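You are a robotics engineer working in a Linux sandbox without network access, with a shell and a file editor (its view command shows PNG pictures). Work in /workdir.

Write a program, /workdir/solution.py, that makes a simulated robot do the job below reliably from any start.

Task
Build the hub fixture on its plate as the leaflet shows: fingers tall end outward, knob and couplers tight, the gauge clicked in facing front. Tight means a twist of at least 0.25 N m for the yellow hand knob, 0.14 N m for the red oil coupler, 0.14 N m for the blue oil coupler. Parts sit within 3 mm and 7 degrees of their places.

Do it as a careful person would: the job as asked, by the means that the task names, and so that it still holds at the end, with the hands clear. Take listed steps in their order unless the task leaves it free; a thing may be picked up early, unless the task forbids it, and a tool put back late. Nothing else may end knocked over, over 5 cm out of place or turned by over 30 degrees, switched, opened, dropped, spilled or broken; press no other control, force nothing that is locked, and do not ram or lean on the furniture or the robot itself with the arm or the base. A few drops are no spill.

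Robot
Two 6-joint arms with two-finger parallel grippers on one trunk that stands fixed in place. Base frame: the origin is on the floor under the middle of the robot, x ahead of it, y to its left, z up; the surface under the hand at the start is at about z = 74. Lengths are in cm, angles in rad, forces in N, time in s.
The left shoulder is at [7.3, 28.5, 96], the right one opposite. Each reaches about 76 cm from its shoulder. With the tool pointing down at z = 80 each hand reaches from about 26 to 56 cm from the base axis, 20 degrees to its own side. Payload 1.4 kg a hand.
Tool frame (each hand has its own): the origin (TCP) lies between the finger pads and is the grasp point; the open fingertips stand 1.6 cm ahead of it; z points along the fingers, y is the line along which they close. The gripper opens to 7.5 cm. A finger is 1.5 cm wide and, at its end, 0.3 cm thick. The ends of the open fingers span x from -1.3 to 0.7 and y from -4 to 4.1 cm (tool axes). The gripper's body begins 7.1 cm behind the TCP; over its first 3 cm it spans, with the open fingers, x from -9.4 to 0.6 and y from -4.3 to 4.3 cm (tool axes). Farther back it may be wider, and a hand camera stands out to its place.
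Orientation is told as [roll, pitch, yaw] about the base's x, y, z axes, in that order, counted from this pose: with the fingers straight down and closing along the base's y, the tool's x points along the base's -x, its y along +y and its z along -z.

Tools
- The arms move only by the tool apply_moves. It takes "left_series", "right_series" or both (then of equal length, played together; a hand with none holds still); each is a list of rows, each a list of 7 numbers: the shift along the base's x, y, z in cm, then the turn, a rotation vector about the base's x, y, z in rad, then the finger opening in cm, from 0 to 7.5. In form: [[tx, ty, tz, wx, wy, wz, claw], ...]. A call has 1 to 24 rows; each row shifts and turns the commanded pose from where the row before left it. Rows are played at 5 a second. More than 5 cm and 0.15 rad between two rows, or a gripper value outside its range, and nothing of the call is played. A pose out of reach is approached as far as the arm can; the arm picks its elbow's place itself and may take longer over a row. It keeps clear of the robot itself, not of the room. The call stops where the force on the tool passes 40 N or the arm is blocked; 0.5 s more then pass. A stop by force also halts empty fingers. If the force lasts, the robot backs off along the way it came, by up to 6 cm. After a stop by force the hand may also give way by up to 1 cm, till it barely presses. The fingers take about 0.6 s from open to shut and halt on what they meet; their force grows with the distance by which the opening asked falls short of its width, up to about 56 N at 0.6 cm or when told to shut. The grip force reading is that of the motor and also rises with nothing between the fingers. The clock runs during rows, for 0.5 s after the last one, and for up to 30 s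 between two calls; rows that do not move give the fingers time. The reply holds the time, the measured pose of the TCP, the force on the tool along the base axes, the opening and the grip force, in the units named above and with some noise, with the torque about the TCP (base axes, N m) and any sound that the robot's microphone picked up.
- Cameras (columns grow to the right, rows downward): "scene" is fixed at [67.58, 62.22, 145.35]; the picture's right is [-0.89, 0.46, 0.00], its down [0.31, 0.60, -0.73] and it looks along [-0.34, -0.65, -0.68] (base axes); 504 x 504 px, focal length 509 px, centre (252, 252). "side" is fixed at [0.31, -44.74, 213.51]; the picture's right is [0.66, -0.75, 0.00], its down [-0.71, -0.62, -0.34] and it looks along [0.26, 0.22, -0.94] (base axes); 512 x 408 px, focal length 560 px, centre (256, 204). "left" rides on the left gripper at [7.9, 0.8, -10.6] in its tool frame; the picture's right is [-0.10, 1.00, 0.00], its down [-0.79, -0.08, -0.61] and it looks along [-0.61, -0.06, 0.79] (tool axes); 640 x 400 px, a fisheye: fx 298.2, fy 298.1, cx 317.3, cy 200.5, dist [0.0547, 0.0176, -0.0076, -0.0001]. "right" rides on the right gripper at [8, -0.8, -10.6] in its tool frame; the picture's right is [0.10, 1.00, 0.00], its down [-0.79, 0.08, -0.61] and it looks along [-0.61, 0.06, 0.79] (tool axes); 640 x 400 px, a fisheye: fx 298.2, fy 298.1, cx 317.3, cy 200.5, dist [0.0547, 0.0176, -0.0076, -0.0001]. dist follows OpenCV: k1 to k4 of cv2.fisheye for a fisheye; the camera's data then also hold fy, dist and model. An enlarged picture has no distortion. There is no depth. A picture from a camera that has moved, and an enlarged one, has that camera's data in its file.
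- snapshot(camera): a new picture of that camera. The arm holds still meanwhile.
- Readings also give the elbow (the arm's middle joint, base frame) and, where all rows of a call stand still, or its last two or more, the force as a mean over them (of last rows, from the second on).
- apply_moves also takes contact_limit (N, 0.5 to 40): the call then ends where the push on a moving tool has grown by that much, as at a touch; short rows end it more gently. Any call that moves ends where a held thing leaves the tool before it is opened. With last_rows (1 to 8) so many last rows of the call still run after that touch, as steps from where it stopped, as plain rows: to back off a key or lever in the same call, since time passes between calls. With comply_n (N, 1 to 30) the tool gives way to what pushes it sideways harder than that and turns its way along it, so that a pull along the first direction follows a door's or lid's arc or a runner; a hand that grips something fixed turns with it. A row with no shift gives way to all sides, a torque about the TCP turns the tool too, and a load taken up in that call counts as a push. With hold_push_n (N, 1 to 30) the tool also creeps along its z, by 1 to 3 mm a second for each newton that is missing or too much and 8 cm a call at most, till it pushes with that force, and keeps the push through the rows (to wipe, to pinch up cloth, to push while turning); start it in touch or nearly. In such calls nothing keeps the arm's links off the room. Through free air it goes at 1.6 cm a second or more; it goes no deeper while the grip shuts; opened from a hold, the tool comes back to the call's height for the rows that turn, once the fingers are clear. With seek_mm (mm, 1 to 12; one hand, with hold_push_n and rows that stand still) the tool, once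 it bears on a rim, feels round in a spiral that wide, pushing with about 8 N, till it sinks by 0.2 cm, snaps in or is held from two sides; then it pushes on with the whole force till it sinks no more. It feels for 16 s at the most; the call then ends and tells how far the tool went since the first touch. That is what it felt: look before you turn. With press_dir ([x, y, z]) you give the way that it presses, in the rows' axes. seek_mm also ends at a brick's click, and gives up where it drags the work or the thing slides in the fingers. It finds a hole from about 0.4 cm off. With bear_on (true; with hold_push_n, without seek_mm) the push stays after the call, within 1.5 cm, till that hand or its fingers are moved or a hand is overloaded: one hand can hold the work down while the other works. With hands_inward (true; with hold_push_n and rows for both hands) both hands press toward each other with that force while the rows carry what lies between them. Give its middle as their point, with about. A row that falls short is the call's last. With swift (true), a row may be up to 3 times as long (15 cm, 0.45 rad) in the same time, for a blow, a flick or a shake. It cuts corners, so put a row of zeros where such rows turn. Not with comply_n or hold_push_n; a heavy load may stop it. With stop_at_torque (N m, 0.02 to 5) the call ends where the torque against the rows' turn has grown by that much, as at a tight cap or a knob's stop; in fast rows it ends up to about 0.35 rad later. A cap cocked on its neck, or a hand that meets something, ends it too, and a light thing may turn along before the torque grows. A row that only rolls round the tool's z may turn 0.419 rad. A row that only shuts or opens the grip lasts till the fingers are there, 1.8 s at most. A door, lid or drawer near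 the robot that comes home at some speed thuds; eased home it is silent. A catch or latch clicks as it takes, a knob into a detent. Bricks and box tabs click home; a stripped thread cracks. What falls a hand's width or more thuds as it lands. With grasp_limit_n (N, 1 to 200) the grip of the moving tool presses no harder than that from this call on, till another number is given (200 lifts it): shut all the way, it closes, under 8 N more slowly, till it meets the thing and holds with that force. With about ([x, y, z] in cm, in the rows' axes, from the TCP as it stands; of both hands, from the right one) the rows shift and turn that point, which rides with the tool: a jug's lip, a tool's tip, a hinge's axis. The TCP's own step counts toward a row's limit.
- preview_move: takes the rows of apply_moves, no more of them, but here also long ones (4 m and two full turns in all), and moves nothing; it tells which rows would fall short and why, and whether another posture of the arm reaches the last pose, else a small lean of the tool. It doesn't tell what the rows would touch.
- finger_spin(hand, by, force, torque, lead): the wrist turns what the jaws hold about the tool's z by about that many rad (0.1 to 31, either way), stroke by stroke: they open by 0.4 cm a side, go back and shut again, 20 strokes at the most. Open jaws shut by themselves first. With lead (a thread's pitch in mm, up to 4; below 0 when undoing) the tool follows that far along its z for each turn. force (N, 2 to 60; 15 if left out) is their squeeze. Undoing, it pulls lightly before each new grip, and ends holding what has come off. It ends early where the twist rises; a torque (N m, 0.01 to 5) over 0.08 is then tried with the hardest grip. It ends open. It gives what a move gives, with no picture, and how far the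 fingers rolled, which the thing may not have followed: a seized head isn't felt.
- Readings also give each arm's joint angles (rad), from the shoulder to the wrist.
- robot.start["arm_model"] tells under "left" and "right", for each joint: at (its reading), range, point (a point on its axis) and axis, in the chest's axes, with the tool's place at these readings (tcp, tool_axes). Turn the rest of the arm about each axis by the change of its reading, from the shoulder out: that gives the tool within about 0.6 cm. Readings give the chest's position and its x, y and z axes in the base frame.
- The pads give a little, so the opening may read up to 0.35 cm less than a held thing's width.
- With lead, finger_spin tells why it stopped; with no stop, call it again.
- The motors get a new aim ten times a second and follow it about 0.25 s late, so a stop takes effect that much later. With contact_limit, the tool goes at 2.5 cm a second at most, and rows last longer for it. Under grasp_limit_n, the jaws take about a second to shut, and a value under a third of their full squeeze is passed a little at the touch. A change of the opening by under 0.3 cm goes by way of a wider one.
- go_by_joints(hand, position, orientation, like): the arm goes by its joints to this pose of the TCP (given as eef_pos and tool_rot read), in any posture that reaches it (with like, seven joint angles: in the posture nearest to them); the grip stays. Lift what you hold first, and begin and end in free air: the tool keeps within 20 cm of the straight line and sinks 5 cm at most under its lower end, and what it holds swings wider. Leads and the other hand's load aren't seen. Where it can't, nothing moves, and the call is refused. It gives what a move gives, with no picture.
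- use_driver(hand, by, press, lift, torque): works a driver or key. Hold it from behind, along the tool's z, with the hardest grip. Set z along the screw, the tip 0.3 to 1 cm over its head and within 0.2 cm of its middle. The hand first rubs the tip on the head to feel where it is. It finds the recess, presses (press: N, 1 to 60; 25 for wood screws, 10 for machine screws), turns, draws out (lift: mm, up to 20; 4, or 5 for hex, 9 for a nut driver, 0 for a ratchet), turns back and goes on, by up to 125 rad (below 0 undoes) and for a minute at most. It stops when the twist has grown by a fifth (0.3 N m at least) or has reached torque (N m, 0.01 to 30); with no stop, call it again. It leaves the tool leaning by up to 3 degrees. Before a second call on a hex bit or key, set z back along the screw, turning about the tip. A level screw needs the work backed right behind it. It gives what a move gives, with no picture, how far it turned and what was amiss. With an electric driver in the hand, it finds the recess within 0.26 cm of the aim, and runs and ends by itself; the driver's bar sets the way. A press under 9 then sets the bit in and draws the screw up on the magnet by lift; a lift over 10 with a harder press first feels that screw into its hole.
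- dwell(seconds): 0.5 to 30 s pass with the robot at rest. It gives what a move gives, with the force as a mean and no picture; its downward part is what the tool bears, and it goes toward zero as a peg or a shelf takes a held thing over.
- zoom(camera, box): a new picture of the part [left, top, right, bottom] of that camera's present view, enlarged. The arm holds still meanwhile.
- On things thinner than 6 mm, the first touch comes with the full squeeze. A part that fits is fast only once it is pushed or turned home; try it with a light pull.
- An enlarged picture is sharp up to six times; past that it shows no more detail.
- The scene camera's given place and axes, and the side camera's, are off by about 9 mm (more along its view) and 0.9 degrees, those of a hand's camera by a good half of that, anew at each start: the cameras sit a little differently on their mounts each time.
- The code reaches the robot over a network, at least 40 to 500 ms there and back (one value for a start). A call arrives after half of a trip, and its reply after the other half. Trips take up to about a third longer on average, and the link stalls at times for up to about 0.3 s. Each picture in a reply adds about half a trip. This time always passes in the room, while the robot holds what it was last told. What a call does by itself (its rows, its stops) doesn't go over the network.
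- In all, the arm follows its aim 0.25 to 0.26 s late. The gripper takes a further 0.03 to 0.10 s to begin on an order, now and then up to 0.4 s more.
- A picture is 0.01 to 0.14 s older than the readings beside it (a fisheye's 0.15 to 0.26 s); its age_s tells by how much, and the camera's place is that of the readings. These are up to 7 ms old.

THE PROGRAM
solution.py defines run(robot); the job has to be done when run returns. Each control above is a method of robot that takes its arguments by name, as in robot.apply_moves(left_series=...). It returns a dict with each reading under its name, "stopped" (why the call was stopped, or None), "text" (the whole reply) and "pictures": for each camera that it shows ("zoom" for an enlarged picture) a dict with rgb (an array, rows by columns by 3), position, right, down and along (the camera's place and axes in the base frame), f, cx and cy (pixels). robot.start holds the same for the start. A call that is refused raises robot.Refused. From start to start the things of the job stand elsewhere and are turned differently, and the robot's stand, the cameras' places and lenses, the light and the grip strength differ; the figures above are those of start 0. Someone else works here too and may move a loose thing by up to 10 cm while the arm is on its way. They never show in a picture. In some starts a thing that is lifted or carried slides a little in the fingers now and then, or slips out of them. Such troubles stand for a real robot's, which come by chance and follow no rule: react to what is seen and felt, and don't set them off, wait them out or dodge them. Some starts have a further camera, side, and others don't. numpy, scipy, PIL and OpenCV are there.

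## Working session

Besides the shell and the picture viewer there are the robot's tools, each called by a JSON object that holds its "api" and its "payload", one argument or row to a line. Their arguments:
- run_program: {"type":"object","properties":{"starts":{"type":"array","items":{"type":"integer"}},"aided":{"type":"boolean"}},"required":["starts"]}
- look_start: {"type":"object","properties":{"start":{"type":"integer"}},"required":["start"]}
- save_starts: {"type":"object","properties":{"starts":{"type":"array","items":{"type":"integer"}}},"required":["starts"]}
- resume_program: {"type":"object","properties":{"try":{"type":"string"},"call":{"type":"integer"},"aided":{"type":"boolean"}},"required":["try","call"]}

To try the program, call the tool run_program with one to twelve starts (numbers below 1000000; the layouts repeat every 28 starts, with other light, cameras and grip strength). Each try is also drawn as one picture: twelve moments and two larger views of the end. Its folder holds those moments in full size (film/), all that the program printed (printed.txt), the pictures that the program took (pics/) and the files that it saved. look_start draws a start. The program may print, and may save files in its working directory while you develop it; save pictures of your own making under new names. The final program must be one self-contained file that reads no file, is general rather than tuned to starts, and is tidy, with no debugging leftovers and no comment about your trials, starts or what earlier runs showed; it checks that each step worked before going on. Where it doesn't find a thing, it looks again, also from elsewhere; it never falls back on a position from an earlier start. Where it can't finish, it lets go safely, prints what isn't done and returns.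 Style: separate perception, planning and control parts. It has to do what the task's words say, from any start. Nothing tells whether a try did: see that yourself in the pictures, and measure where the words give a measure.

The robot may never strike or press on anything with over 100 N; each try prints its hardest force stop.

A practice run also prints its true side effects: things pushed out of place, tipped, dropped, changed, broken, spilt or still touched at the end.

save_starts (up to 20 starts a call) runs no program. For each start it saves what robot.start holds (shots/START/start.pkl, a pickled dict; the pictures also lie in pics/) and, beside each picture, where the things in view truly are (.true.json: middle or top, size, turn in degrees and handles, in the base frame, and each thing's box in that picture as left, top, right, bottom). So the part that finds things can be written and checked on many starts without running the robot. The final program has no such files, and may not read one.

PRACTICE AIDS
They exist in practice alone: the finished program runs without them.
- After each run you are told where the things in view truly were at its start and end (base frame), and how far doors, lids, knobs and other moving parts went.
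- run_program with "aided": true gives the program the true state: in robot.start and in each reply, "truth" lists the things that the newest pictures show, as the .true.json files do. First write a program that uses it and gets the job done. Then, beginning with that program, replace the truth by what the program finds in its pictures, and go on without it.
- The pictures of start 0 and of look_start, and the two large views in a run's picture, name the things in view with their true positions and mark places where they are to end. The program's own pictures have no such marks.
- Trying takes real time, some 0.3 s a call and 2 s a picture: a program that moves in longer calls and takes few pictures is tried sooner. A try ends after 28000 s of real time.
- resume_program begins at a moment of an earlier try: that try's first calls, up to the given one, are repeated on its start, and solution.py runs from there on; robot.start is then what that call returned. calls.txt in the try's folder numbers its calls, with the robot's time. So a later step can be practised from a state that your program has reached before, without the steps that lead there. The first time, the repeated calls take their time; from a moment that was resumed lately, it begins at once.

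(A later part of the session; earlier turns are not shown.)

```bash
cd /workdir && cat src/c_*.py src/d_*.py src/e_*.py
```

```text
# =============================================================================
# The arm's linkage, and what its readings leave out
# =============================================================================

TOOL_DOWN = np.diag([-1.0, 1.0, -1.0])
UPPER_ARM, FOREARM, FOREARM_BEND = 26.4, math.hypot(24.5, 6), math.atan2(6, 24.5)
WRIST_LINK, WRIST_TO_TCP = 7.42, np.array([4.4, 0.0, 16.61])
JOINT_LOW = np.array([-2.0, -1.53, FOREARM_BEND + 0.25, -1.535, 0.04, -2.059])
JOINT_HIGH = np.array([2.2, 2.05, 2.9, 1.535, 3.10, 2.059])
JOINT_STIFFNESS = np.array([80.0, 80.0, 80.0, 10.0, 10.0, 10.0])
JOINT_MIDDLE = np.array([0.5, 0.4, 1.5, 1.0, 1.57, 0.0])

OFFSETS, GAINS, PLAY, FOOT, MOUNT = slice(0, 6), slice(6, 12), slice(12, 14), slice(14, 20), slice(20, 26)
ERROR_SPREAD = np.r_[0.025, 0.015, 0.015, 0.06, 0.04, 0.05, [0.008] * 6, 0.003, 0.003,
                     0.3, 0.3, 0.8, 0.007, 0.012, 0.001, 0.5, 0.5, 0.7, [0.008] * 3]
UNEXPLAINED = np.array([0.05] * 3 + [0.002] * 3)


class Linkage:
    """Maps joint readings to the pose that the robot tells, and to the pose that the tool truly has."""

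    def __init__(self, side, told_mount):
        self.mirror = 1.0 if side == "right" else -1.0
        self.shoulder = np.array([6.0, -30.0 * self.mirror, 96.0])
        self.told_mount = told_mount
        self.mount_information, self.mount_seen = np.zeros((6, 6)), np.zeros(6)
        self.adopt(np.zeros(len(ERROR_SPREAD)))

    def adopt(self, errors):
        self.errors = errors
        self.mount = self.told_mount @ twist(errors[MOUNT])
        self.foot = pose(self.shoulder) @ twist(errors[FOOT]) @ pose(-self.shoulder)
        self.unfoot = inverse(self.foot)

    def told_pose(self, joints):
        upper, fore, link = joints[1], joints[1] + joints[2] - FOREARM_BEND, joints[1:4].sum()
        out = 2 + UPPER_ARM * math.sin(upper) + FOREARM * math.sin(fore) + WRIST_LINK * math.sin(link)
        up = UPPER_ARM * math.cos(upper) + FOREARM * math.cos(fore) + WRIST_LINK * math.cos(link)
        heading = about_z(self.mirror * joints[0])
        rotation = (heading @ about_y(link - math.pi) @ about_x(self.mirror * (math.pi / 2 - joints[4]))
                    @ about_z(-self.mirror * joints[5]) @ TOOL_DOWN)
        return pose(self.shoulder + heading @ (out, 0, up) + rotation @ WRIST_TO_TCP, rotation)

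    def told_joints(self, tool):
        """The joints for a told pose; an arm that is too short comes out stretched."""
        x, y, z = tool[:3, 3] - tool[:3, :3] @ WRIST_TO_TCP - self.shoulder
        heading = math.atan2(y, x)
        wrist = about_z(-heading) @ tool[:3, :3] @ TOOL_DOWN
        pitch, roll = math.atan2(wrist[0, 2], wrist[2, 2]), math.asin(min(1, max(-1, -wrist[1, 2])))
        out, up = math.hypot(x, y) - 2 + WRIST_LINK * math.sin(pitch), z + WRIST_LINK * math.cos(pitch)
        fold = (out * out + up * up - UPPER_ARM ** 2 - FOREARM ** 2) / (2 * UPPER_ARM * FOREARM)
        fold = math.acos(min(1, max(-1, fold)))
        upper = math.atan2(out, up) - math.atan2(FOREARM * math.sin(fold), UPPER_ARM + FOREARM * math.cos(fold))
        elbow = fold + FOREARM_BEND
        return np.array([self.mirror * heading, upper, elbow, pitch + math.pi - upper - elbow,
                         math.pi / 2 - self.mirror * roll, -self.mirror * math.atan2(wrist[1, 0], wrist[1, 1])])

    def limbs(self, joints):
        """Middles of balls of about 5 cm radius that hold the forearm and the wrist."""
        angles = np.array([joints[1], joints[1] + joints[2] - FOREARM_BEND, joints[1:4].sum()])
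        axes = np.c_[np.sin(angles), 0 * angles, np.cos(angles)]
        elbow, fore, wrist = np.cumsum(axes * [[UPPER_ARM], [FOREARM], [WRIST_LINK]], axis=0) + (2, 0, 0)
        motor = wrist + 5 * np.array([-axes[2, 2], 0, axes[2, 0]])
        return self.shoulder + np.vstack([np.linspace(elbow, fore, 4), wrist, motor]) @ about_z(
            self.mirror * joints[0]).T

    def give(self, joints, point, force):
        """How far the joint commands must lead for a point of the tool to exert a force (N)."""
        here = carry(self.told_pose(joints), point)
        levers = np.array([carry(self.told_pose(joints + step), point) - here for step in 1e-4 * np.eye(6)]) / 1e-2
        return levers @ force / JOINT_STIFFNESS

    def _slack(self, joints):
        """How far each joint truly stands from its reading; the wrist's play follows the hand's weight."""
        pitch, roll = joints[1:4].sum() - math.pi, joints[4] - math.pi / 2
        loads = np.array([math.sin(pitch), math.sin(roll) * math.cos(pitch)])
        slack = self.errors[OFFSETS] + self.errors[GAINS] * (joints - JOINT_MIDDLE)
        slack[3:5] += self.errors[PLAY] * np.tanh(loads / 0.05)
        return slack

    def tool(self, joints):
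        return self.foot @ self.told_pose(joints + self._slack(joints))

    def camera(self, joints):
        return self.tool(joints) @ self.mount

    def joints(self, tool):
        """The readings at which the tool truly has this pose."""
        true = self.told_joints(self.unfoot @ tool)
        return true - self._slack(true - self._slack(true - self.errors[OFFSETS]))


def joint_margin(joints):
    return min((joints - JOINT_LOW).min(), (JOINT_HIGH - joints).min())


class Sighting:
    """The plate's pose in a hand camera's frame, with the joint readings at that moment."""

    def __init__(self, linkage, joints, local, information):
        self.linkage, self.joints, self.local = linkage, joints, local
        doubt = np.linalg.inv(information + 1e-3 * np.eye(6)) + np.diag(UNEXPLAINED ** 2)
        self.weight = np.linalg.cholesky(np.linalg.inv(doubt)).T

    def miss(self, plate):
        return self.weight @ twist_of(inverse(self.linkage.camera(self.joints) @ self.local) @ plate)


def calibrate(linkages, sightings, plate, rounds=3):
    """Adjust the linkages' errors and the plate's place until all sightings agree; gives the plate."""
    size, nudge = len(ERROR_SPREAD), 1e-5
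    for _ in range(rounds):
        normal, pull = 1e-3 * np.eye(len(linkages) * size + 3), np.zeros(len(linkages) * size + 3)
        for index, linkage in enumerate(linkages):
            own, errors = np.arange(index * size, (index + 1) * size), linkage.errors
            normal[own, own] += ERROR_SPREAD ** -2
            pull[own] -= errors / ERROR_SPREAD ** 2
            normal[np.ix_(own[MOUNT], own[MOUNT])] += linkage.mount_information
            pull[own[MOUNT]] += linkage.mount_information @ (linkage.mount_seen - errors[MOUNT])
            seen = [sighting for sighting in sightings if sighting.linkage is linkage]
            if not seen:
                continue
            misses = np.array([sighting.miss(plate) for sighting in seen])
            columns = []
            for step in nudge * np.eye(size + 3):
                linkage.adopt(errors + step[:size])
                moved = plate @ upright(step[-3], step[-2], 0, step[-1])
                columns.append((np.array([sighting.miss(moved) for sighting in seen]) - misses).ravel() / nudge)
            linkage.adopt(errors)
            squares = (misses ** 2).sum(axis=1)
            weights = np.repeat(1 / (1 + squares / max(12, 2 * np.median(squares))), 6)
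            slopes, used = np.array(columns), np.r_[own, -3, -2, -1]
            normal[np.ix_(used, used)] += (slopes * weights) @ slopes.T
            pull[used] -= (slopes * weights) @ misses.ravel()
        step = np.linalg.solve(normal, pull)
        for index, linkage in enumerate(linkages):
            linkage.adopt(linkage.errors + step[index * size:(index + 1) * size])
        plate = plate @ upright(step[-3], step[-2], 0, step[-1])
    return plate


# =============================================================================
# Perception: pictures and the fitting of shapes to their edges
# =============================================================================

class View:
    """One picture with its lens and the camera's pose in the room."""

    def __init__(self, picture, frame=None):
        self.rgb = np.ascontiguousarray(picture["rgb"])
        self.height, self.width = self.rgb.shape[:2]
        self.focal = np.array([picture["f"], picture.get("fy", picture["f"])])
        self.centre = np.array([picture["cx"], picture["cy"]]) - 0.5
        self.distortion = picture.get("dist")
        self.given = pose(picture["position"], Rotation.from_matrix(np.column_stack(
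            [picture["right"], picture["down"], picture["along"]])).as_matrix())
        self.frame = self.given if frame is None else frame
        self.linkage, self.joints, self.gap, self.screens, self.table_hues = None, None, OPEN, [], None
        self.forget()

    def forget(self):
        """Drop what can be worked out from the picture again."""
        self._tone, self._hues, self._grains = None, None, {}

    @property
    def tone(self):
        if self._tone is None:
            self._tone = cv2.GaussianBlur(np.log(self.rgb.astype(np.float32) + 24), (0, 0), 0.8)
        return self._tone

    @property
    def hues(self):
        """Green over red, blue over green, and brightness, each as a logarithm."""
        if self._hues is None:
            red, green, blue = cv2.split(cv2.GaussianBlur(np.log(self.rgb.astype(np.float32) + 4), (0, 0), 0.8))
            self._hues = np.stack([green - red, blue - green, green])
        return self._hues

    def paint(self, colour):
        """How surely each pixel has this colour, judged against the light that the teal table shows."""
        green, blue, bright = self.hues + (np.float32((0.42, 0.04, 0)) - self.table_hues)[:, None, None]
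        margins = {
            "table": lambda: [(0.14 - np.abs(green - 0.42)) / 0.06, (0.1 - np.abs(blue - 0.04)) / 0.04],
            "steel": lambda: [(0.29 - green) / 0.14, (green + 0.04) / 0.04, (blue + 0.02) / 0.04, (bright + 1.2) / 0.3],
            "mauve": lambda: [(0.28 - green) / 0.12, (green + 0.4) / 0.1, (blue - 0.065) / 0.03],
            "pink": lambda: [(-0.02 - green) / 0.04, (green + 0.3) / 0.1, (blue - 0.07) / 0.03],
            "black": lambda: [(0.3 - green) / 0.1, (green + 0.3) / 0.1, (0.1 - blue) / 0.04, (-0.7 - bright) / 0.3],
            "yellow": lambda: [(-0.3 - blue) / 0.15, (green + 0.7) / 0.1],
            "red": lambda: [(-0.4 - green) / 0.2, (blue + 0.3) / 0.1],
            "blue": lambda: [(green - 0.6) / 0.2, (blue - 0.25) / 0.1]}[colour]()
        return np.clip(0.5 + functools.reduce(np.minimum, margins), 0, 1)

    def cover(self, things, margin):
        """A mask of the hand and of these shapes in their frames, grown by so many pixels."""
        mask, to_camera = np.zeros((self.height, self.width), np.uint8), inverse(self.frame)
        for shape, frame in self.screens + [(shape, to_camera @ frame) for shape, frame in things]:
            for solid in shape.solids:
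                points = carry(frame, solid.outline)
                points = points[points[:, 2] > 0.15 * np.linalg.norm(points, axis=1)]
                if len(points) > 2:
                    cv2.fillConvexPoly(mask, cv2.convexHull(self.pixels(points).round().astype(np.int32)), 1)
        return cv2.dilate(mask, cv2.getStructuringElement(cv2.MORPH_ELLIPSE, (2 * margin + 1,) * 2)) > 0

    def scale_at(self, point):
        """Pixels per centimetre."""
        return self.focal[0] / np.linalg.norm(point - self.frame[:3, 3])

    def locate(self):
        """Take a hand camera's pose, and the hand's place in its picture, from the arm's calibration."""
        self.frame = self.linkage.camera(self.joints)
        self.screens = [(hand_shape(round(self.gap, 1)), inverse(self.linkage.mount))]

    def _bend(self, angle):
        k, square = self.distortion, angle * angle
        return angle * (1 + square * (k[0] + square * (k[1] + square * (k[2] + square * k[3]))))

    def pixels(self, points):
        """Where points given in the camera's own frame appear."""
        flat = points[..., :2]
        if self.distortion is None:
            return flat / np.maximum(points[..., 2:], 1e-3) * self.focal + self.centre
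        radius = np.maximum(np.linalg.norm(flat, axis=-1, keepdims=True), 1e-9)
        angle = np.minimum(np.arctan2(radius, points[..., 2:]), 1.4)
        return flat / radius * self._bend(angle) * self.focal + self.centre

    def project(self, points):
        return self.pixels(carry(inverse(self.frame), points))

    def rays(self, pixels):
        flat = (np.asarray(pixels, float) - self.centre) / self.focal
        if self.distortion is None:
            local = unit(np.concatenate([flat, np.ones_like(flat[..., :1])], axis=-1))
        else:
            radius = np.maximum(np.linalg.norm(flat, axis=-1, keepdims=True), 1e-9)
            angles = np.linspace(0, 1.4, 300)
            angle = np.interp(radius, self._bend(angles), angles)
            local = np.concatenate([flat / radius * np.sin(angle), np.cos(angle)], axis=-1)
        return local @ self.frame[:3, :3].T

    def on_level(self, pixels, z):
        """The points at height z that the pixels show."""
        rays, eye = self.rays(pixels), self.frame[:3, 3]
        return eye + rays * (z - eye[2]) / np.minimum(rays[..., 2:], -0.02)

    def inside(self, pixels, border=3):
        within = ((pixels >= border) & (pixels < np.array([self.width, self.height]) - border)).all(axis=-1)
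        if self.distortion is not None:
            within &= np.linalg.norm((pixels - self.centre) / self.focal, axis=-1) < 1.15
        return within

    def screened(self, points, others=(), margin=0.12):
        """Which points (camera frame) lie behind the hand or behind the other things."""
        hidden = np.zeros(len(points), bool)
        to_camera = inverse(self.frame)
        for shape, frame in self.screens + [(shape, to_camera @ frame) for shape, frame in others]:
            back = inverse(frame)
            hidden |= shape.hides(back[:3, 3], carry(back, points), margin)
        return hidden

    @staticmethod
    def sample(image, pixels):
        pixels = pixels.astype(np.float32)
        return cv2.remap(image, pixels[..., 0], pixels[..., 1], cv2.INTER_LINEAR,
                         borderMode=cv2.BORDER_REPLICATE)

    def grain(self, shrink):
        """Strength and doubled direction of the edges in the picture made smaller by this factor."""
        if shrink not in self._grains:
            small = cv2.resize(self.tone, None, fx=1 / shrink, fy=1 / shrink, interpolation=cv2.INTER_AREA)
            small = cv2.GaussianBlur(small, (0, 0), 0.7)
            x, y = (cv2.Sobel(small, cv2.CV_32F, *order, scale=0.125) for order in ((1, 0), (0, 1)))
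            self._grains[shrink] = cv2.merge([sum(cv2.split(x * x - y * y)), sum(cv2.split(2 * x * y))])
        return self._grains[shrink]

    def crossings(self, pixels, normals, reach, keep=4):
        """Offsets and strengths of the clearest edges that cross each normal."""
        steps = np.arange(-reach - 2, reach + 3.0)
        sideways = normals[:, ::-1] * (1, -1)
        line = pixels[:, None] + steps[None, :, None] * normals[:, None]
        profile = sum(self.sample(self.tone, line + side * sideways[:, None]) for side in (-2, -1, 0, 1, 2)) / 5
        change = np.linalg.norm(profile[:, 2:] - profile[:, :-2], axis=2)
        before, middle, after = change[:, :-2], change[:, 1:-1], change[:, 2:]
        peak = (middle >= before) & (middle > after) & (middle > 0.035)
        offsets = steps[2:-2] + 0.5 * (before - after) / np.minimum(before + after - 2 * middle, -1e-6)
        strengths = np.where(peak, middle, 0)
        best = np.argsort(-strengths, axis=1)[:, :keep]
        return np.take_along_axis(offsets, best, 1), np.take_along_axis(strengths, best, 1)


def seen_edges(view, shape, local, others=()):
    """The visible edge points of a shape that has the pose local in the camera's frame."""
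    points, tangents, seen = shape.edges(inverse(local)[:3, 3])
    placed = carry(local, points)
    pixels = view.pixels(placed)
    along = view.pixels(carry(local, points + 0.01 * tangents)) - pixels
    seen &= view.inside(pixels) & (placed[:, 2] > 1)
    seen[seen] = ~view.screened(placed[seen], others)
    return points[seen], pixels[seen], unit(along[seen])[:, ::-1] * (1, -1), seen


def edge_slopes(view, local, points, normals):
    """Pixels of the points, and how they move along the normals with a twist of the shape."""
    pixels = view.pixels(carry(local, points))
    placed = carry(local, points)
    slide = np.stack([((view.pixels(placed + 0.01 * axis) - pixels) * normals).sum(axis=1) / 0.01
                      for axis in local[:3, :3].T], axis=1)
    return pixels, np.hstack([slide, np.cross(points, slide)])


class Fit:
    """A fitted pose in the room, the share of edges that bear it out, and its information matrix."""

    def __init__(self, frame, support=0.0, count=0, information=None):
        self.frame, self.support, self.count, self.information = frame, support, count, information


def fit_shape(view, shape, guess, spread, reaches=(8, 4, 3), others=(), prior=None):
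    """Move a shape onto the picture's edges; spread tells how far each twist axis may stray from the prior."""
    local = inverse(view.frame) @ guess
    anchor = inverse(view.frame) @ (guess if prior is None else prior)
    stiffness = np.diag(np.asarray(spread, float) ** -2) if np.ndim(spread) == 1 else spread
    for reach in reaches:
        points, origin, normals, _ = seen_edges(view, shape, local, others)
        if len(points) < 8:
            return Fit(guess)
        offsets, strengths = view.crossings(origin, normals, reach)
        clarity = strengths / (strengths + 0.12)
        for width in (0.6 * reach, 0.45 * reach, 0.3 * reach, 0.3 * reach):
            width = max(width, 0.7)
            pixels, slopes = edge_slopes(view, local, points, normals)
            misses = offsets - ((pixels - origin) * normals).sum(axis=1)[:, None]
            votes = clarity * np.exp(-0.5 * (misses / width) ** 2)
            best = votes.argmax(axis=1)[:, None]
            miss, vote = np.take_along_axis(misses, best, 1)[:, 0], np.take_along_axis(votes, best, 1)[:, 0]
            weights = vote / (2.0 * width) ** 2
            information = slopes.T @ (slopes * weights[:, None])
            pull = slopes.T @ (weights * miss) - stiffness @ twist_of(inverse(anchor) @ local)
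            local = local @ twist(np.linalg.solve(information + stiffness, pull))
    return Fit(view.frame @ local, float(np.mean((np.abs(miss) < 1.2) & (vote > 0))), len(points), information)


def filling(view, paint, corners, shifts=np.zeros((1, 2))):
    """For each shift in pixels, how much more paint lies inside the corners' outline than just around it."""
    hull = cv2.convexHull(view.project(corners).astype(np.float32))[:, 0]
    hull = np.vstack([hull, hull[:1]])
    lengths = np.r_[0, np.cumsum(np.linalg.norm(np.diff(hull, axis=0), axis=1))]
    rim = np.stack([np.interp(np.linspace(0, lengths[-1], 24, endpoint=False), lengths, axis) for axis in hull.T], 1)
    middle = rim.mean(axis=0)
    inner = np.vstack([middle + share * (rim[::step] - middle) for share, step in ((0.8, 1), (0.5, 2), (0.2, 6))])
    outer = rim + unit(rim - middle) * max(2.5, 0.2 * view.scale_at(corners[0]))
    inside, around = (view.sample(paint, points + shifts[:, None]).mean(axis=1) for points in (inner, outer))
    return inside - around


def slide_shape(view, shape, guess, radius, others=(), level=True, paint=None, coloured=None):
    """Shift a shape, level or across the line of sight, by up to radius to where it suits the picture best."""
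    points, pixels, normals, _ = seen_edges(view, shape, inverse(view.frame) @ guess, others)
    if len(points) < 8:
        return guess, 0.0
    keep = np.linspace(0, len(points) - 1, min(len(points), 130)).astype(int)
    middle = carry(guess, points.mean(axis=0))
    reach = radius * view.scale_at(middle)
    shrink = int(max(1, round(reach / 14)))
    steps = np.arange(-round(reach / shrink), round(reach / shrink) + 1)
    shifts = np.stack(np.meshgrid(steps, steps), axis=-1).reshape(-1, 2)
    shifts = shifts[np.linalg.norm(shifts, axis=1) <= steps[-1] + 0.5]
    grain = view.sample(view.grain(shrink), (pixels[keep] + 0.5) / shrink - 0.5 + shifts[:, None])
    x, y = normals[keep].T.astype(np.float32)
    across = np.sqrt(np.maximum(grain[..., 0] * (x * x - y * y) + grain[..., 1] * (2 * x * y), 0))
    scores = (across / (across + 0.04)).mean(axis=1)
    if paint is not None:
        scores = scores + 0.6 * filling(view, paint, coloured, shrink * shifts)
    target = view.project(middle) + shrink * shifts[scores.argmax()]
    eye = view.frame[:3, 3]
    moved = view.on_level(target, middle[2]) if level else eye + np.linalg.norm(middle - eye) * view.rays(target)
    return shifted(guess, moved - middle), float(scores.max())


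# =============================================================================
# The scene as far as it is known
# =============================================================================

class Thing:
    """A shape at its place in the room; a part also has a kind."""

    def __init__(self, shape, frame, kind=None):
        self.shape, self.kind, self.fitted = shape, kind, False
        self.move(frame)

    def move(self, frame):
        corners = carry(frame, self.shape.corners)
        self.frame, self.back, self.low, self.high = frame, inverse(frame), corners.min(axis=0), corners.max(axis=0)

    @property
    def middle(self):
        return (self.low + self.high) / 2


class Scene:
    def __init__(self):
        self.fixed, self.parts = {"beam": Thing(BEAM, np.eye(4))}, []

    @property
    def plate(self):
        return self.fixed["plate"].frame

    def set_plate(self, frame):
        """Put the plate at this pose, and the things around it where they belong on the bench."""
        self.fixed["plate"] = Thing(PLATE, frame)
        for name, (shape, x, y) in BENCH_PLAN.items():
            self.fixed[name] = Thing(shape, frame @ pose((x, y, -PLATE_THICKNESS)))

    def things(self, skip=()):
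        return [thing for thing in [*self.fixed.values(), *self.parts] if thing not in skip]

    def loose(self, kind):
        return [part for part in self.parts if part.kind is kind and not part.fitted]

    def room(self, points, wanted, skip=(), enough=2.0):
        """The least distance from the points to anything, less what each wants; at most enough."""
        room = min(enough, (points[:, 2] - wanted).min() - TABLE_Z)
        low, high = (points - wanted[:, None]).min(axis=0), (points + wanted[:, None]).max(axis=0)
        for thing in self.things(skip):
            if max((thing.low - high).max(), (low - thing.high).max()) < room:
                near = points[:, 2] - wanted < thing.high[2] + room
                room = thing.shape.room(carry(thing.back, points[near]), wanted[near], room)
        return room

    def outlines(self, skip=()):
        return [(thing.shape, thing.frame) for thing in self.things(skip)]

    def on_table(self, points, margin):
        local = carry(inverse(self.plate), points)[..., :2]
        return ((local > TABLE_SPAN[0] + margin) & (local < TABLE_SPAN[1] - margin)).all(axis=-1)

    def screens(self, view, point, skip=(), width=3.0):
        """The things that may stand between a camera and what lies within width of a point."""
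        eye = view.frame[:3, 3]
        line = np.linspace(point, eye, 25)
        return [(thing.shape, thing.frame) for thing in self.things([*skip, self.fixed["beam"]])
                if np.maximum(thing.low - line, line - thing.high).max(axis=1).min() < width]

    def admit(self, part):
        """Take in a part unless something else is in its place."""
        core = carry(part.frame, part.kind.middle + 0.6 * (part.kind.skin - part.kind.middle))
        free = self.room(core, np.zeros(len(core))) > 0
        if free:
            self.parts.append(part)
        return free

    def hidden(self, eye, points, skip=(), margin=0.1):
        hidden = np.zeros(len(points), bool)
        for thing in self.things(skip):
            hidden |= thing.shape.hides(carry(thing.back, eye), carry(thing.back, points), margin)
        return hidden
```

```bash
cd /workdir && cat src/f_*.py src/g_*.py src/h_*.py
```

```text
# =============================================================================
# Perception: finding the plate and the parts
# =============================================================================

def table_hues(view, earlier):
    """The table's colour in this camera, if the picture shows enough of it."""
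    hues = view.hues[:, ::3, ::3]
    teal = (hues[0] > 0.18) & (np.abs(hues[1]) < 0.3) & (hues[2] > 3.8)
    return np.median(hues[:, teal], axis=1) if teal.mean() > 0.2 else earlier


def find_plate(view):
    """Fit the plate where a grey patch of its size lies amid the table's colour; gives the best fit."""
    step, best = 0.5, Fit(None)
    grid = np.stack(np.meshgrid(np.arange(10, 90, step), np.arange(-60, 50, step), indexing="ij"), axis=-1)
    pixels = view.project(np.dstack([grid, np.full(grid.shape[:2], TABLE_Z + PLATE_THICKNESS)]))
    paint = np.where(view.cover([], 3), 0, view.paint("steel") - view.paint("table"))
    plan = view.sample(paint.astype(np.float32), pixels) * view.inside(pixels)
    inner, outer = (cv2.boxFilter(plan, -1, (round(width / step), round(depth / step)), normalize=False)
                    for depth, width in ((17, 26), (24, 33)))
    scores = 2 * inner - outer
    middle = grid[np.unravel_index(scores.argmax(), scores.shape)]
    for yaw in (0, -0.1, 0.1):
        guess = upright(*middle, TABLE_Z + PLATE_THICKNESS, yaw) @ pose((0, 4, 0))
        fit = fit_shape(view, PLATE, slide_shape(view, PLATE, guess, 2.5)[0], [2, 2, 2, 0.06, 0.06, 0.1],
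                        (16, 12, 8, 4, 3))
        best = max(best, fit, key=lambda fit: fit.support)
    return best


def measure_mount(view, tool):
    """Learn from the gripper's fingers in the picture how the camera sits on the hand."""
    view.screens, linkage = [], view.linkage
    fit = fit_shape(view, finger_outline(view.gap), tool, [0.6] * 3 + [0.008] * 3, (40, 24, 16, 8, 4, 3))
    note(view, "mount", [(finger_outline(view.gap), fit.frame)], fit.support)  #D
    if fit.support > 0.6:
        mount = inverse(fit.frame) @ view.frame
        slopes = np.stack([twist_of(mount @ twist(-step) @ inverse(mount)) for step in 1e-4 * np.eye(6)], 1) / 1e-4
        linkage.mount_seen = twist_of(inverse(linkage.told_mount) @ mount)
        linkage.mount_information = 0.3 * slopes.T @ fit.information @ slopes


def stiffness_in(frame, spreads):
    """A prior for a twist in this frame, from spreads along and about the axes that the frame is given in."""
    axes = np.kron(np.eye(2), frame[:3, :3])
    return axes.T @ np.diag(np.array(spreads) ** -2.0) @ axes


def level_stiffness(frame, shift, height, lean, yaw):
    return stiffness_in(frame, [shift, shift, height, lean, lean, yaw])


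def reaches_for(view, point, distance):
    """How far in pixels to look for edges, round by round, when a shape may be off by the distance."""
    return [reach for reach in (48, 24, 12, 6) if reach < distance * view.scale_at(point)] + [4, 3]


def fit_held(view, kind, held, others=()):
    """Fit a part between the pads. It may have slid down or swung about the line along which they close."""
    tool, best = view.linkage.tool(view.joints), Fit(None)
    stiffness = stiffness_in(held, [0.1, 0.06, 0.1, 0.006, 0.03, 0.01])
    stiffness[:3, :3] = level_stiffness(tool @ held, 0.06, 0.12, 1, 1)[:3, :3]
    for swing, slide in itertools.product((0, -0.15, 0.15, -0.3, 0.3), (0, 0.25, 0.5, 0.8, -0.25)):
        guess = shifted(tool @ turned(held, about_y(swing), TIP), -slide * UP)
        fit = fit_shape(view, kind.shape, guess, stiffness, reaches_for(view, guess[:3, 3], 0.3), others)
        if best.frame is None or fit.support > best.support + 0.06:
            best = fit
        if best.support > 0.68:
            break
    return best


def unexplained(view, scene, colour, skip=()):
    """The paint of a colour, undecided where the hand or a known thing is."""
    margin = round(max(3, 0.35 * view.scale_at(view.on_level(view.centre, TABLE_Z))))
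    return np.where(view.cover(scene.outlines(skip), margin), np.float32(0.5), view.paint(colour))


def match_part(view, scene, kind, guesses, radius, paint, skip=()):
    """Fit the best few of the guessed resting poses; gives a score from 0 to 1 and the pose."""
    others = scene.screens(view, guesses[0][:3, 3], skip, kind.radius + radius)
    slid = sorted((slide_shape(view, kind.shape, guess, radius, others, True, paint, kind.coloured(guess))
                   for guess in guesses), key=lambda entry: -entry[1])
    best, reaches = (0.0, guesses[0]), reaches_for(view, guesses[0][:3, 3], 0.45)
    for guess, _ in slid[:4]:
        spin = 0.001 if kind.period == ROUND and lean_of(guess) < 0.1 else 0.15
        fit = fit_shape(view, kind.shape, guess, level_stiffness(guess, 0.3, 0.03, 0.003, spin), reaches, others)
        shown = min(1.0, fit.count / (0.3 * len(kind.shape.points)))
        best = max(best, (shown * (fit.support + filling(view, paint, kind.coloured(fit.frame))[0]) / 2, fit.frame),
                   key=lambda entry: entry[0])
    return (best[0], turn_by_holes(view, best[1])) if kind is BODY else best


def turn_by_holes(view, frame):
    """The body looks alike after a quarter turn, but its dowel holes are wider and darker than its pin holes."""
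    circle = np.c_[np.cos(np.arange(21) * 0.3), np.sin(np.arange(21) * 0.3)]

    def darkness(hole):
        rings = np.dstack([hole + np.array([0.2, 0.4, 0.55, 0.85])[:, None, None] * circle, np.full((4, 21), DISC_HEIGHT)])
        points = carry(inverse(view.frame) @ frame, rings)
        pixels, eye = view.pixels(points), carry(inverse(frame), view.frame[:3, 3])
        seen = (view.inside(pixels) & ~view.screened(points.reshape(-1, 3)).reshape(4, 21)
                & ~BODY.shape.hides(eye, rings.reshape(-1, 3) + 0.1 * UP, 0).reshape(4, 21))
        tones = view.sample(view.hues[2], pixels)
        return [np.median(tones[3]) - tones[:3].mean()] if seen.mean() > 0.8 else []

    dowels, pins = (sum(map(darkness, holes), []) for holes in (DOWEL_HOLES, PIN_HOLES))
    log("holes", dowels, pins)  #D
    return frame @ upright(0, 0, 0, math.pi / 2) if dowels and pins and np.mean(pins) > np.mean(dowels) else frame


def rests_at(view, pixel, kind, standing, level=TABLE_Z):
    """The resting poses of a kind on this level whose middle shows at the pixel."""
    return [shifted(rest, (*view.on_level(pixel, level + carry(rest, kind.middle)[2])[:2], level))
            for rest in kind.rests(standing)]


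def seeds(view, scene, colour, free, reach):
    """The innermost pixel and the area in cm2 of each patch of a colour in the free part of the picture."""
    paint = (view.paint("pink" if colour == "mauve" else colour) > 0.7) & free
    _, labels, stats, _ = cv2.connectedComponentsWithStats(paint.astype(np.uint8))
    depth = cv2.distanceTransform(np.pad(paint, 1).astype(np.uint8), cv2.DIST_L2, 3)[1:-1, 1:-1]
    for index in np.flatnonzero(stats[1:, cv2.CC_STAT_AREA] >= 12) + 1:
        left, top, width, height, area = stats[index]
        window = np.s_[top:top + height, left:left + width]
        inner = np.where(labels[window] == index, depth[window], 0)
        rows, columns = np.nonzero(inner >= 0.8 * inner.max())
        pixel = np.array([left + columns[len(rows) // 2], top + rows[len(rows) // 2]], float)
        point = view.on_level(pixel, TABLE_Z + 2)
        if (inner.max() > 1.5 and view.inside(pixel, 6) and scene.on_table(point, 0.3)
                and np.linalg.norm(point - view.frame[:3, 3]) < reach):
            yield pixel, area / view.scale_at(point) ** 2


def identify(view, scene, pixel, kinds, skip=()):
    """The kind and the resting pose that explain the patch at this pixel best, with their score."""
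    paint, best = unexplained(view, scene, kinds[0].colour, skip), (0.0, None, None)
    for standing in (True, False):
        for kind in kinds:
            score, frame = match_part(view, scene, kind, rests_at(view, pixel, kind, standing),
                                      0.6 * kind.radius + 1.0, paint, skip)
            best = max(best, (score - 0.05 * (not standing), frame, kind), key=lambda entry: entry[0])
        if best[0] > 0.78:
            break
    return best


def strange_patches(view, scene, kinds, reach):
    """Patches within reach of the camera that nothing known explains, each with the kinds that it may be of."""
    free = ~view.cover(scene.outlines(), 4)
    for colour in ("yellow", "red", "blue", "mauve", "black", "steel"):
        if any(kind.colour == colour for kind in kinds):
            for pixel, area in sorted(seeds(view, scene, colour, free, reach), key=lambda seed: -seed[1]):
                yield pixel, [kind for kind in kinds if kind.colour == colour
                              and 0.25 * kind.radius ** 2 < area < 5 * kind.radius * max(kind.radius, kind.height)]


def find_leaflet(views, scene):
    """The leaflet's pose, from where behind the plate no view shows bare table."""
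    step = 0.5
    grid = np.stack(np.meshgrid(np.arange(0, 50, step), np.arange(-60, 60, step), indexing="ij"), axis=-1)
    points = carry(scene.plate, np.dstack([grid, np.full(grid.shape[:2], -PLATE_THICKNESS)]))
    bare = np.zeros(grid.shape[:2], np.float32)
    for view in views:
        pixels = view.project(points)
        near = view.inside(pixels) & (np.linalg.norm(points - view.frame[:3, 3], axis=2) < 60)
        bare += near * view.sample(view.paint("table"), pixels)
        view.forget()
    bare, best = np.minimum(bare / 2, 1), (-np.inf, None)
    rim = np.array([(0, y, -1, 0) for y in range(-20, 21)]
                   + [(x, 20.5 * sign, 0, sign) for x in range(1, 14) for sign in (1, -1)])
    spots = grid[16:60, 60:180].reshape(-1, 2)
    for yaw in np.arange(-24, 25, 2) * DEG:
        inner, outer = ((spots[:, None] + (rim[:, :2] + side * rim[:, 2:]) @ about_z(yaw)[:2, :2].T - grid[0, 0]) / step
                        for side in (-0.8, 0.8))
        scores = (View.sample(bare, outer[..., ::-1]) - View.sample(bare, inner[..., ::-1])).mean(axis=1)
        best = max(best, (scores.max(), upright(*spots[scores.argmax()], -PLATE_THICKNESS, yaw)),
                   key=lambda entry: entry[0])
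    log("leaflet", best[0], best[1][:2, 3], yaw_of(best[1]) / DEG)  #D
    return scene.plate @ best[1] if best[0] > 0.4 else None


# =============================================================================
# Planning: postures, routes and viewpoints
# =============================================================================

CAMERA_TILT = 37.6 * DEG
PARKED = np.array([-0.35, -0.25, 1.6, 1.5, 1.57, 0.0])


def tool_pose(position, yaw, tilt=0.0):
    """Fingers down, their back toward yaw, their tips swung that way by tilt."""
    return pose(position, about_z(yaw) @ about_y(-tilt) @ TOOL_DOWN)


def posture_room(scene, linkage, joints, gap, load=None, skip=(), enough=2.0):
    """The room that is left around the arm, the hand and its load (points in the tool frame)."""
    tool = linkage.tool(joints)
    points, wanted = hand_skin(round(gap * 2 + 0.49) / 2)
    room = scene.room(carry(tool, points), wanted, skip, enough)
    if load is not None:
        room = scene.room(carry(tool, load), np.zeros(len(load)), skip, room)
    limbs = linkage.limbs(joints)
    return scene.room(limbs, np.full(len(limbs), 5.0), skip, room)


def joint_line(start, end, step=0.1):
    return list(np.linspace(start, end, 1 + max(1, math.ceil(np.abs(end - start).max() / step)))[1:])


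def plan_route(scene, linkage, start, goal, gap, load=None, skip=()):
    """A joint path that rises as far as it must to keep clear of everything; else the one with most room."""
    def raised(joints, height):
        tool = linkage.tool(joints)
        inward = unit((linkage.shoulder - tool[:3, 3]) * (1, 1, 0))
        for share in (0, 0.2, 0.4, 0.7):
            higher = linkage.joints(shifted(tool, height * (UP + share * inward)))
            if joint_margin(higher) > 0:
                return higher
        return np.clip(joints - (0, height / 50, 0, 0, 0, 0), JOINT_LOW, JOINT_HIGH)

    def room(joints):
        return posture_room(scene, linkage, joints, gap, load, skip, 2.5)

    wanted, best = min(2.5, room(start), room(goal)) - 0.2, (-np.inf, None)
    for height in (0, 4, 8, 13, 19):
        corners = [start, raised(start, height), raised(goal, height), goal] if height else [start, goal]
        path = sum((joint_line(*leg) for leg in zip(corners, corners[1:])), [])
        least = min(room(joints) for before, after in zip([start] + path, path)
                    for joints in ((before + after) / 2, after))
        if least >= wanted:
            return path
        best = max(best, (least, path), key=lambda entry: entry[0])
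    return best[1]


def plan_view(scene, linkage, target, distance, elevation, swing, gap=OPEN, skip=()):
    """Joints for a clear look at the target: as nearly as may be from this elevation and this far off the arm's heading."""
    heading = math.atan2(*(target - linkage.shoulder)[1::-1])
    choices = itertools.product(np.arange(-12, 13) * 15 * DEG, np.arange(35, 106, 10) * DEG, (1.0, 1.25, 0.85))
    for turn_by, rise, scale in sorted(choices, key=lambda choice: abs(choice[0] - swing)
                                       + 2.5 * abs(choice[1] - elevation) + 2 * abs(choice[2] - 1)):
        azimuth = heading + turn_by
        eye = target + scale * distance * about_z(azimuth) @ (-math.cos(rise), 0, math.sin(rise))
        tool = tool_pose((0, 0, 0), azimuth, math.pi / 2 - rise - CAMERA_TILT + 20 * DEG)
        tool = shifted(tool, eye - carry(tool, linkage.mount[:3, 3]))
        joints = linkage.joints(tool)
        if (joint_margin(joints) > 0.08 and tool[2, 3] > TABLE_Z + 10
                and np.linalg.norm((tool[:3, 3] - linkage.shoulder)[:2]) > 20
                and not scene.hidden(eye, target[None], skip)[0]
                and posture_room(scene, linkage, joints, gap, enough=2.5) >= 2.5):
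            return joints
    return None


# =============================================================================
# Planning: how to hold a part on its way
# =============================================================================

PAD = np.array([(0.5, 0, 1.8), (0.1, 0, 1.8), (-1.3, 0, 0.84), (-3.05, 0, -1.13), (0.55, 0, -1.13)])
TILTS = np.array([-28, -20, -10, 0, 8, 16, 24, 32, 40, 48, 55, 62]) * DEG
HOVER = 5.5

Grip = collections.namedtuple("Grip", "tool width cost")
Hold = collections.namedtuple("Hold", "arm grip site frame opening cost")
Move = collections.namedtuple("Move", "cost take leave")
NO_MOVE = Move(np.inf, None, None)


def by_cost(entry):
    return entry.cost


def pad_on(point, yaw, tilt):
    """The tool pose at which the lower end of the pads has the height of the point and lies around it."""
    frame = tool_pose((0, 0, 0), 0, tilt)
    x, _, z = carry(frame, PAD).T
    level = z.min() + 0.6
    crossings = [x[a] + (x[b] - x[a]) * (level - z[a]) / (z[b] - z[a])
                 for a, b in zip(range(5), (1, 2, 3, 4, 0)) if (z[a] < level) != (z[b] < level)]
    return upright(*point, yaw) @ shifted(frame, (-np.mean(crossings), 0, -z.min()))


def grips(kind, frame):
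    """The ways to take a part that rests in this pose, as tool poses in the part's own frame."""
    standing = frame[2, 2] > 0.9
    if abs(frame[2, 2]) < 0.9 and kind.period != FULL:
        sides = [(frame[:3, :3].T @ np.cross(UP, frame[:3, 2]) * sign, 0) for sign in (1, -1)]
    else:
        step = {ROUND: FULL, FULL: 90 * DEG, math.pi: 15 * DEG}.get(kind.period, kind.period)
        sides = [(about_z(angle)[:, 1], index % 2) for index, angle in enumerate(np.arange(0, kind.period or 1, step))]
    for closing, across in sides:
        way = frame[:3, :3] @ closing
        for rank, (x, z) in enumerate(kind.purchases if abs(way[2]) < 0.3 else ()):
            if standing:
                point = carry(frame, (x, 0, z))
            else:
                point = carry(frame, (x, 0, min(z + 0.7, kind.height - 0.6)))
                point[2] = max(point[2] - 1.0, carry(frame, kind.shape.corners)[:, 2].min() + 0.17)
            awkward = kind is FINGER and across
            for tilt in TILTS:
                tool = pad_on(point - (0, 0, 0.25 * awkward * standing), math.atan2(-way[0], way[1]), tilt)
                yield Grip(inverse(frame) @ tool, kind.widths[across], 2.0 * awkward + 0.35 * rank)


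def posture_cost(linkage, tool):
    """How ill a pose suits the arm; infinite if it is out of reach."""
    joints = linkage.joints(tool)
    margin = joint_margin(joints)
    if margin < 0.04:
        return np.inf
    return 4 * max(0, 0.25 - margin) + 3 * max(0, 1.0 - joints[2]) + 0.15 * abs(joints[5]) + 0.3 * abs(joints[4] - 1.57)


class Site:
    """A place where a part is taken or left, with the poses that will do there and what each costs."""

    def __init__(self, scene, kind, frame, rise=HOVER, part=None, care=0.3):
        self.scene, self.kind, self.frame, self.rise, self.part, self.care = scene, kind, frame, rise, part, care
        self.skip = [part] + [other for other in scene.loose(kind) if np.linalg.norm((other.frame - frame)[:3, 3]) < 2]
        spins = np.arange(0, FULL, kind.period or 15 * DEG) if abs(frame[2, 2]) > 0.9 else [0]
        self.variants = [(frame @ upright(0, 0, 0, spin), 0.0) for spin in spins]
        if kind is FINGER and frame[2, 2] > 0.9:
            yaws, rolls = ((0, -10, 10, -20, 20), (0, -6, 6)) if part else ((0,), (0, -3, 3))
            self.variants = [(frame @ pose((0, 0, 0.01 * abs(roll)), about_z(yaw * DEG) @ about_x(roll * DEG)),
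                              0.07 * abs(yaw) + (0.2 if part else 0.5) * abs(roll))
                             for yaw, roll in itertools.product(yaws, rolls)]

    def hold(self, arm, grip, limit=np.inf):
        """The best way for this arm to stand here with this grip, if there is one that costs less than the limit."""
        ranked, best = [], None
        for frame, cost in self.variants:
            tool = frame @ grip.tool
            tilt = math.acos(min(1.0, -tool[2, 2]))
            cost += grip.cost + self.care * (0.8 * tilt + 3 * max(0, tilt - 0.6))
            if tilt < 1.16 and cost < limit:
                ranked.append((cost + posture_cost(arm.linkage, tool), frame, tool))
        for cost, frame, tool in sorted(ranked, key=lambda entry: entry[0]):
            if cost >= limit:
                break
            cost += 0.3 * posture_cost(arm.linkage, shifted(tool, self.rise * UP))
            for spare in (1.8, 1.1, 0.6) if self.part else (0.7,):
                opening = min(OPEN, grip.width + spare)
                room = self.room(arm.linkage, tool, opening) if cost < limit else -1
                total = cost + 4 * (0.25 - room) + bool(self.part) * 0.7 * (1.8 - spare)
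                if room > -0.03 and total < limit:
                    best, limit = Hold(arm, grip, self, frame, opening, total), total
                if room >= 0.25:
                    break
        return best

    def holds(self, arms, frame):
        """The holds here, the best first, for the grips of a part that was taken from a rest like this frame."""
        holds = (self.hold(arm, grip) for arm, grip in itertools.product(arms, grips(self.kind, frame)))
        return sorted((hold for hold in holds if hold), key=by_cost)

    def room(self, linkage, tool, opening):
        """The room that the hand has on its way straight down to this pose."""
        room = 0.25
        for height in (0, 1.2, 2.5, 4, 6, 8, 10, 12):
            if height <= self.rise and room > -0.03:
                room = posture_room(self.scene, linkage, linkage.joints(shifted(tool, height * UP)), opening,
                                    skip=self.skip, enough=room)
        return room


def best_pair(holds, site, limit=np.inf):
    """The cheapest move that joins one of the holds with the same grip at another site."""
    best = NO_MOVE
    for hold in holds:
        other = site.hold(hold.arm, hold.grip, limit - hold.cost)
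        if other:
            limit = hold.cost + other.cost
            best = Move(limit, hold, other) if hold.site.part else Move(limit, other, hold)
    return best


def free_spots(scene, part):
    """Places on the table, well away from everything, where the part could stand for a while."""
    grid = np.stack(np.meshgrid(np.arange(-20, 12, 2.0), np.arange(-56, 46, 2.0)), axis=-1).reshape(-1, 2)
    spots = carry(scene.plate, np.c_[grid, np.full(len(grid), -PLATE_THICKNESS)])
    room = np.full(len(spots), 9.0)
    for thing in scene.things([part]):
        room = np.minimum(room, np.linalg.norm(np.maximum(0, np.maximum(thing.low - spots, spots - thing.high))[:, :2],
                                               axis=1))
    room -= part.kind.radius
    usable = (room > 1.3) & scene.on_table(spots, part.kind.radius + 2.5)
    return spots[usable], room[usable]


def handy_spots(scene, part, arms, near, count):
    """A few free spots, apart from each other, that suit these arms and are not far from a point."""
    spots, room = free_spots(scene, part)
    unease = 0.6 * np.maximum(0, 4.5 - room) + 0.02 * np.linalg.norm(spots - near, axis=1)
    for arm in arms:
        unease += 0.1 * np.abs(np.linalg.norm((spots - arm.linkage.shoulder)[:, :2], axis=1) - 40)
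    for _ in range(min(count, len(spots))):
        spot = spots[unease.argmin()]
        unease[np.linalg.norm(spots - spot, axis=1) < 5] += 2
        yield spot


def plan_relay(takes, leaves, limit):
    """A move to a spot on the table from which the part can go on well; its cost is that of both moves."""
    best, part = NO_MOVE, takes[0].site.part
    scene, kind = takes[0].site.scene, part.kind
    for first, second in itertools.product(*({hold.arm.side: hold.arm for hold in holds}.values()
                                             for holds in (takes, leaves))):
        fetch, bring = ([hold for hold in holds if hold.arm is arm][:5]
                        for holds, arm in ((takes, first), (leaves, second)))
        for spot in handy_spots(scene, part, (first, second), leaves[0].frame[:3, 3], 3):
            for yaw in np.arange(0, kind.period if kind.period > 1 else 0.1, 30 * DEG):
                down, up = (Site(scene, kind, upright(*spot, yaw), part=taken) for taken in (None, part))
                down.variants, up.variants = [[entry for entry in down.variants if not entry[1]]] * 2
                move = best_pair(fetch, down, limit - bring[0].cost)
                cost = move.cost + best_pair(bring, up, limit - move.cost).cost if move.take else np.inf
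                if cost < limit:
                    best, limit = move._replace(cost=cost), cost
    return best


def plan_move(arms, parts, target, relays=True):
    """The best move of one of the parts to the target, or to the table first if that serves better."""
    sources = [Site(target.scene, part.kind, part.frame, part=part) for part in parts]
    leaves, best = target.holds(arms, target.frame), NO_MOVE
    for source in sources:
        holds = leaves if source.frame[2, 2] > 0.9 else target.holds(arms, source.frame)
        best = min(best, best_pair(holds, source, best.cost), key=by_cost)
    if relays and leaves and best.cost > leaves[0].cost + 1.5:
        for source in sources:
            takes = source.holds(arms, source.frame)
            if takes:
                best = min(best, plan_relay(takes, leaves, best.cost - 0.8), key=by_cost)
            if best.take and best.leave.site is not target and best.cost < leaves[0].cost + 2.5:
                break
    return best
```

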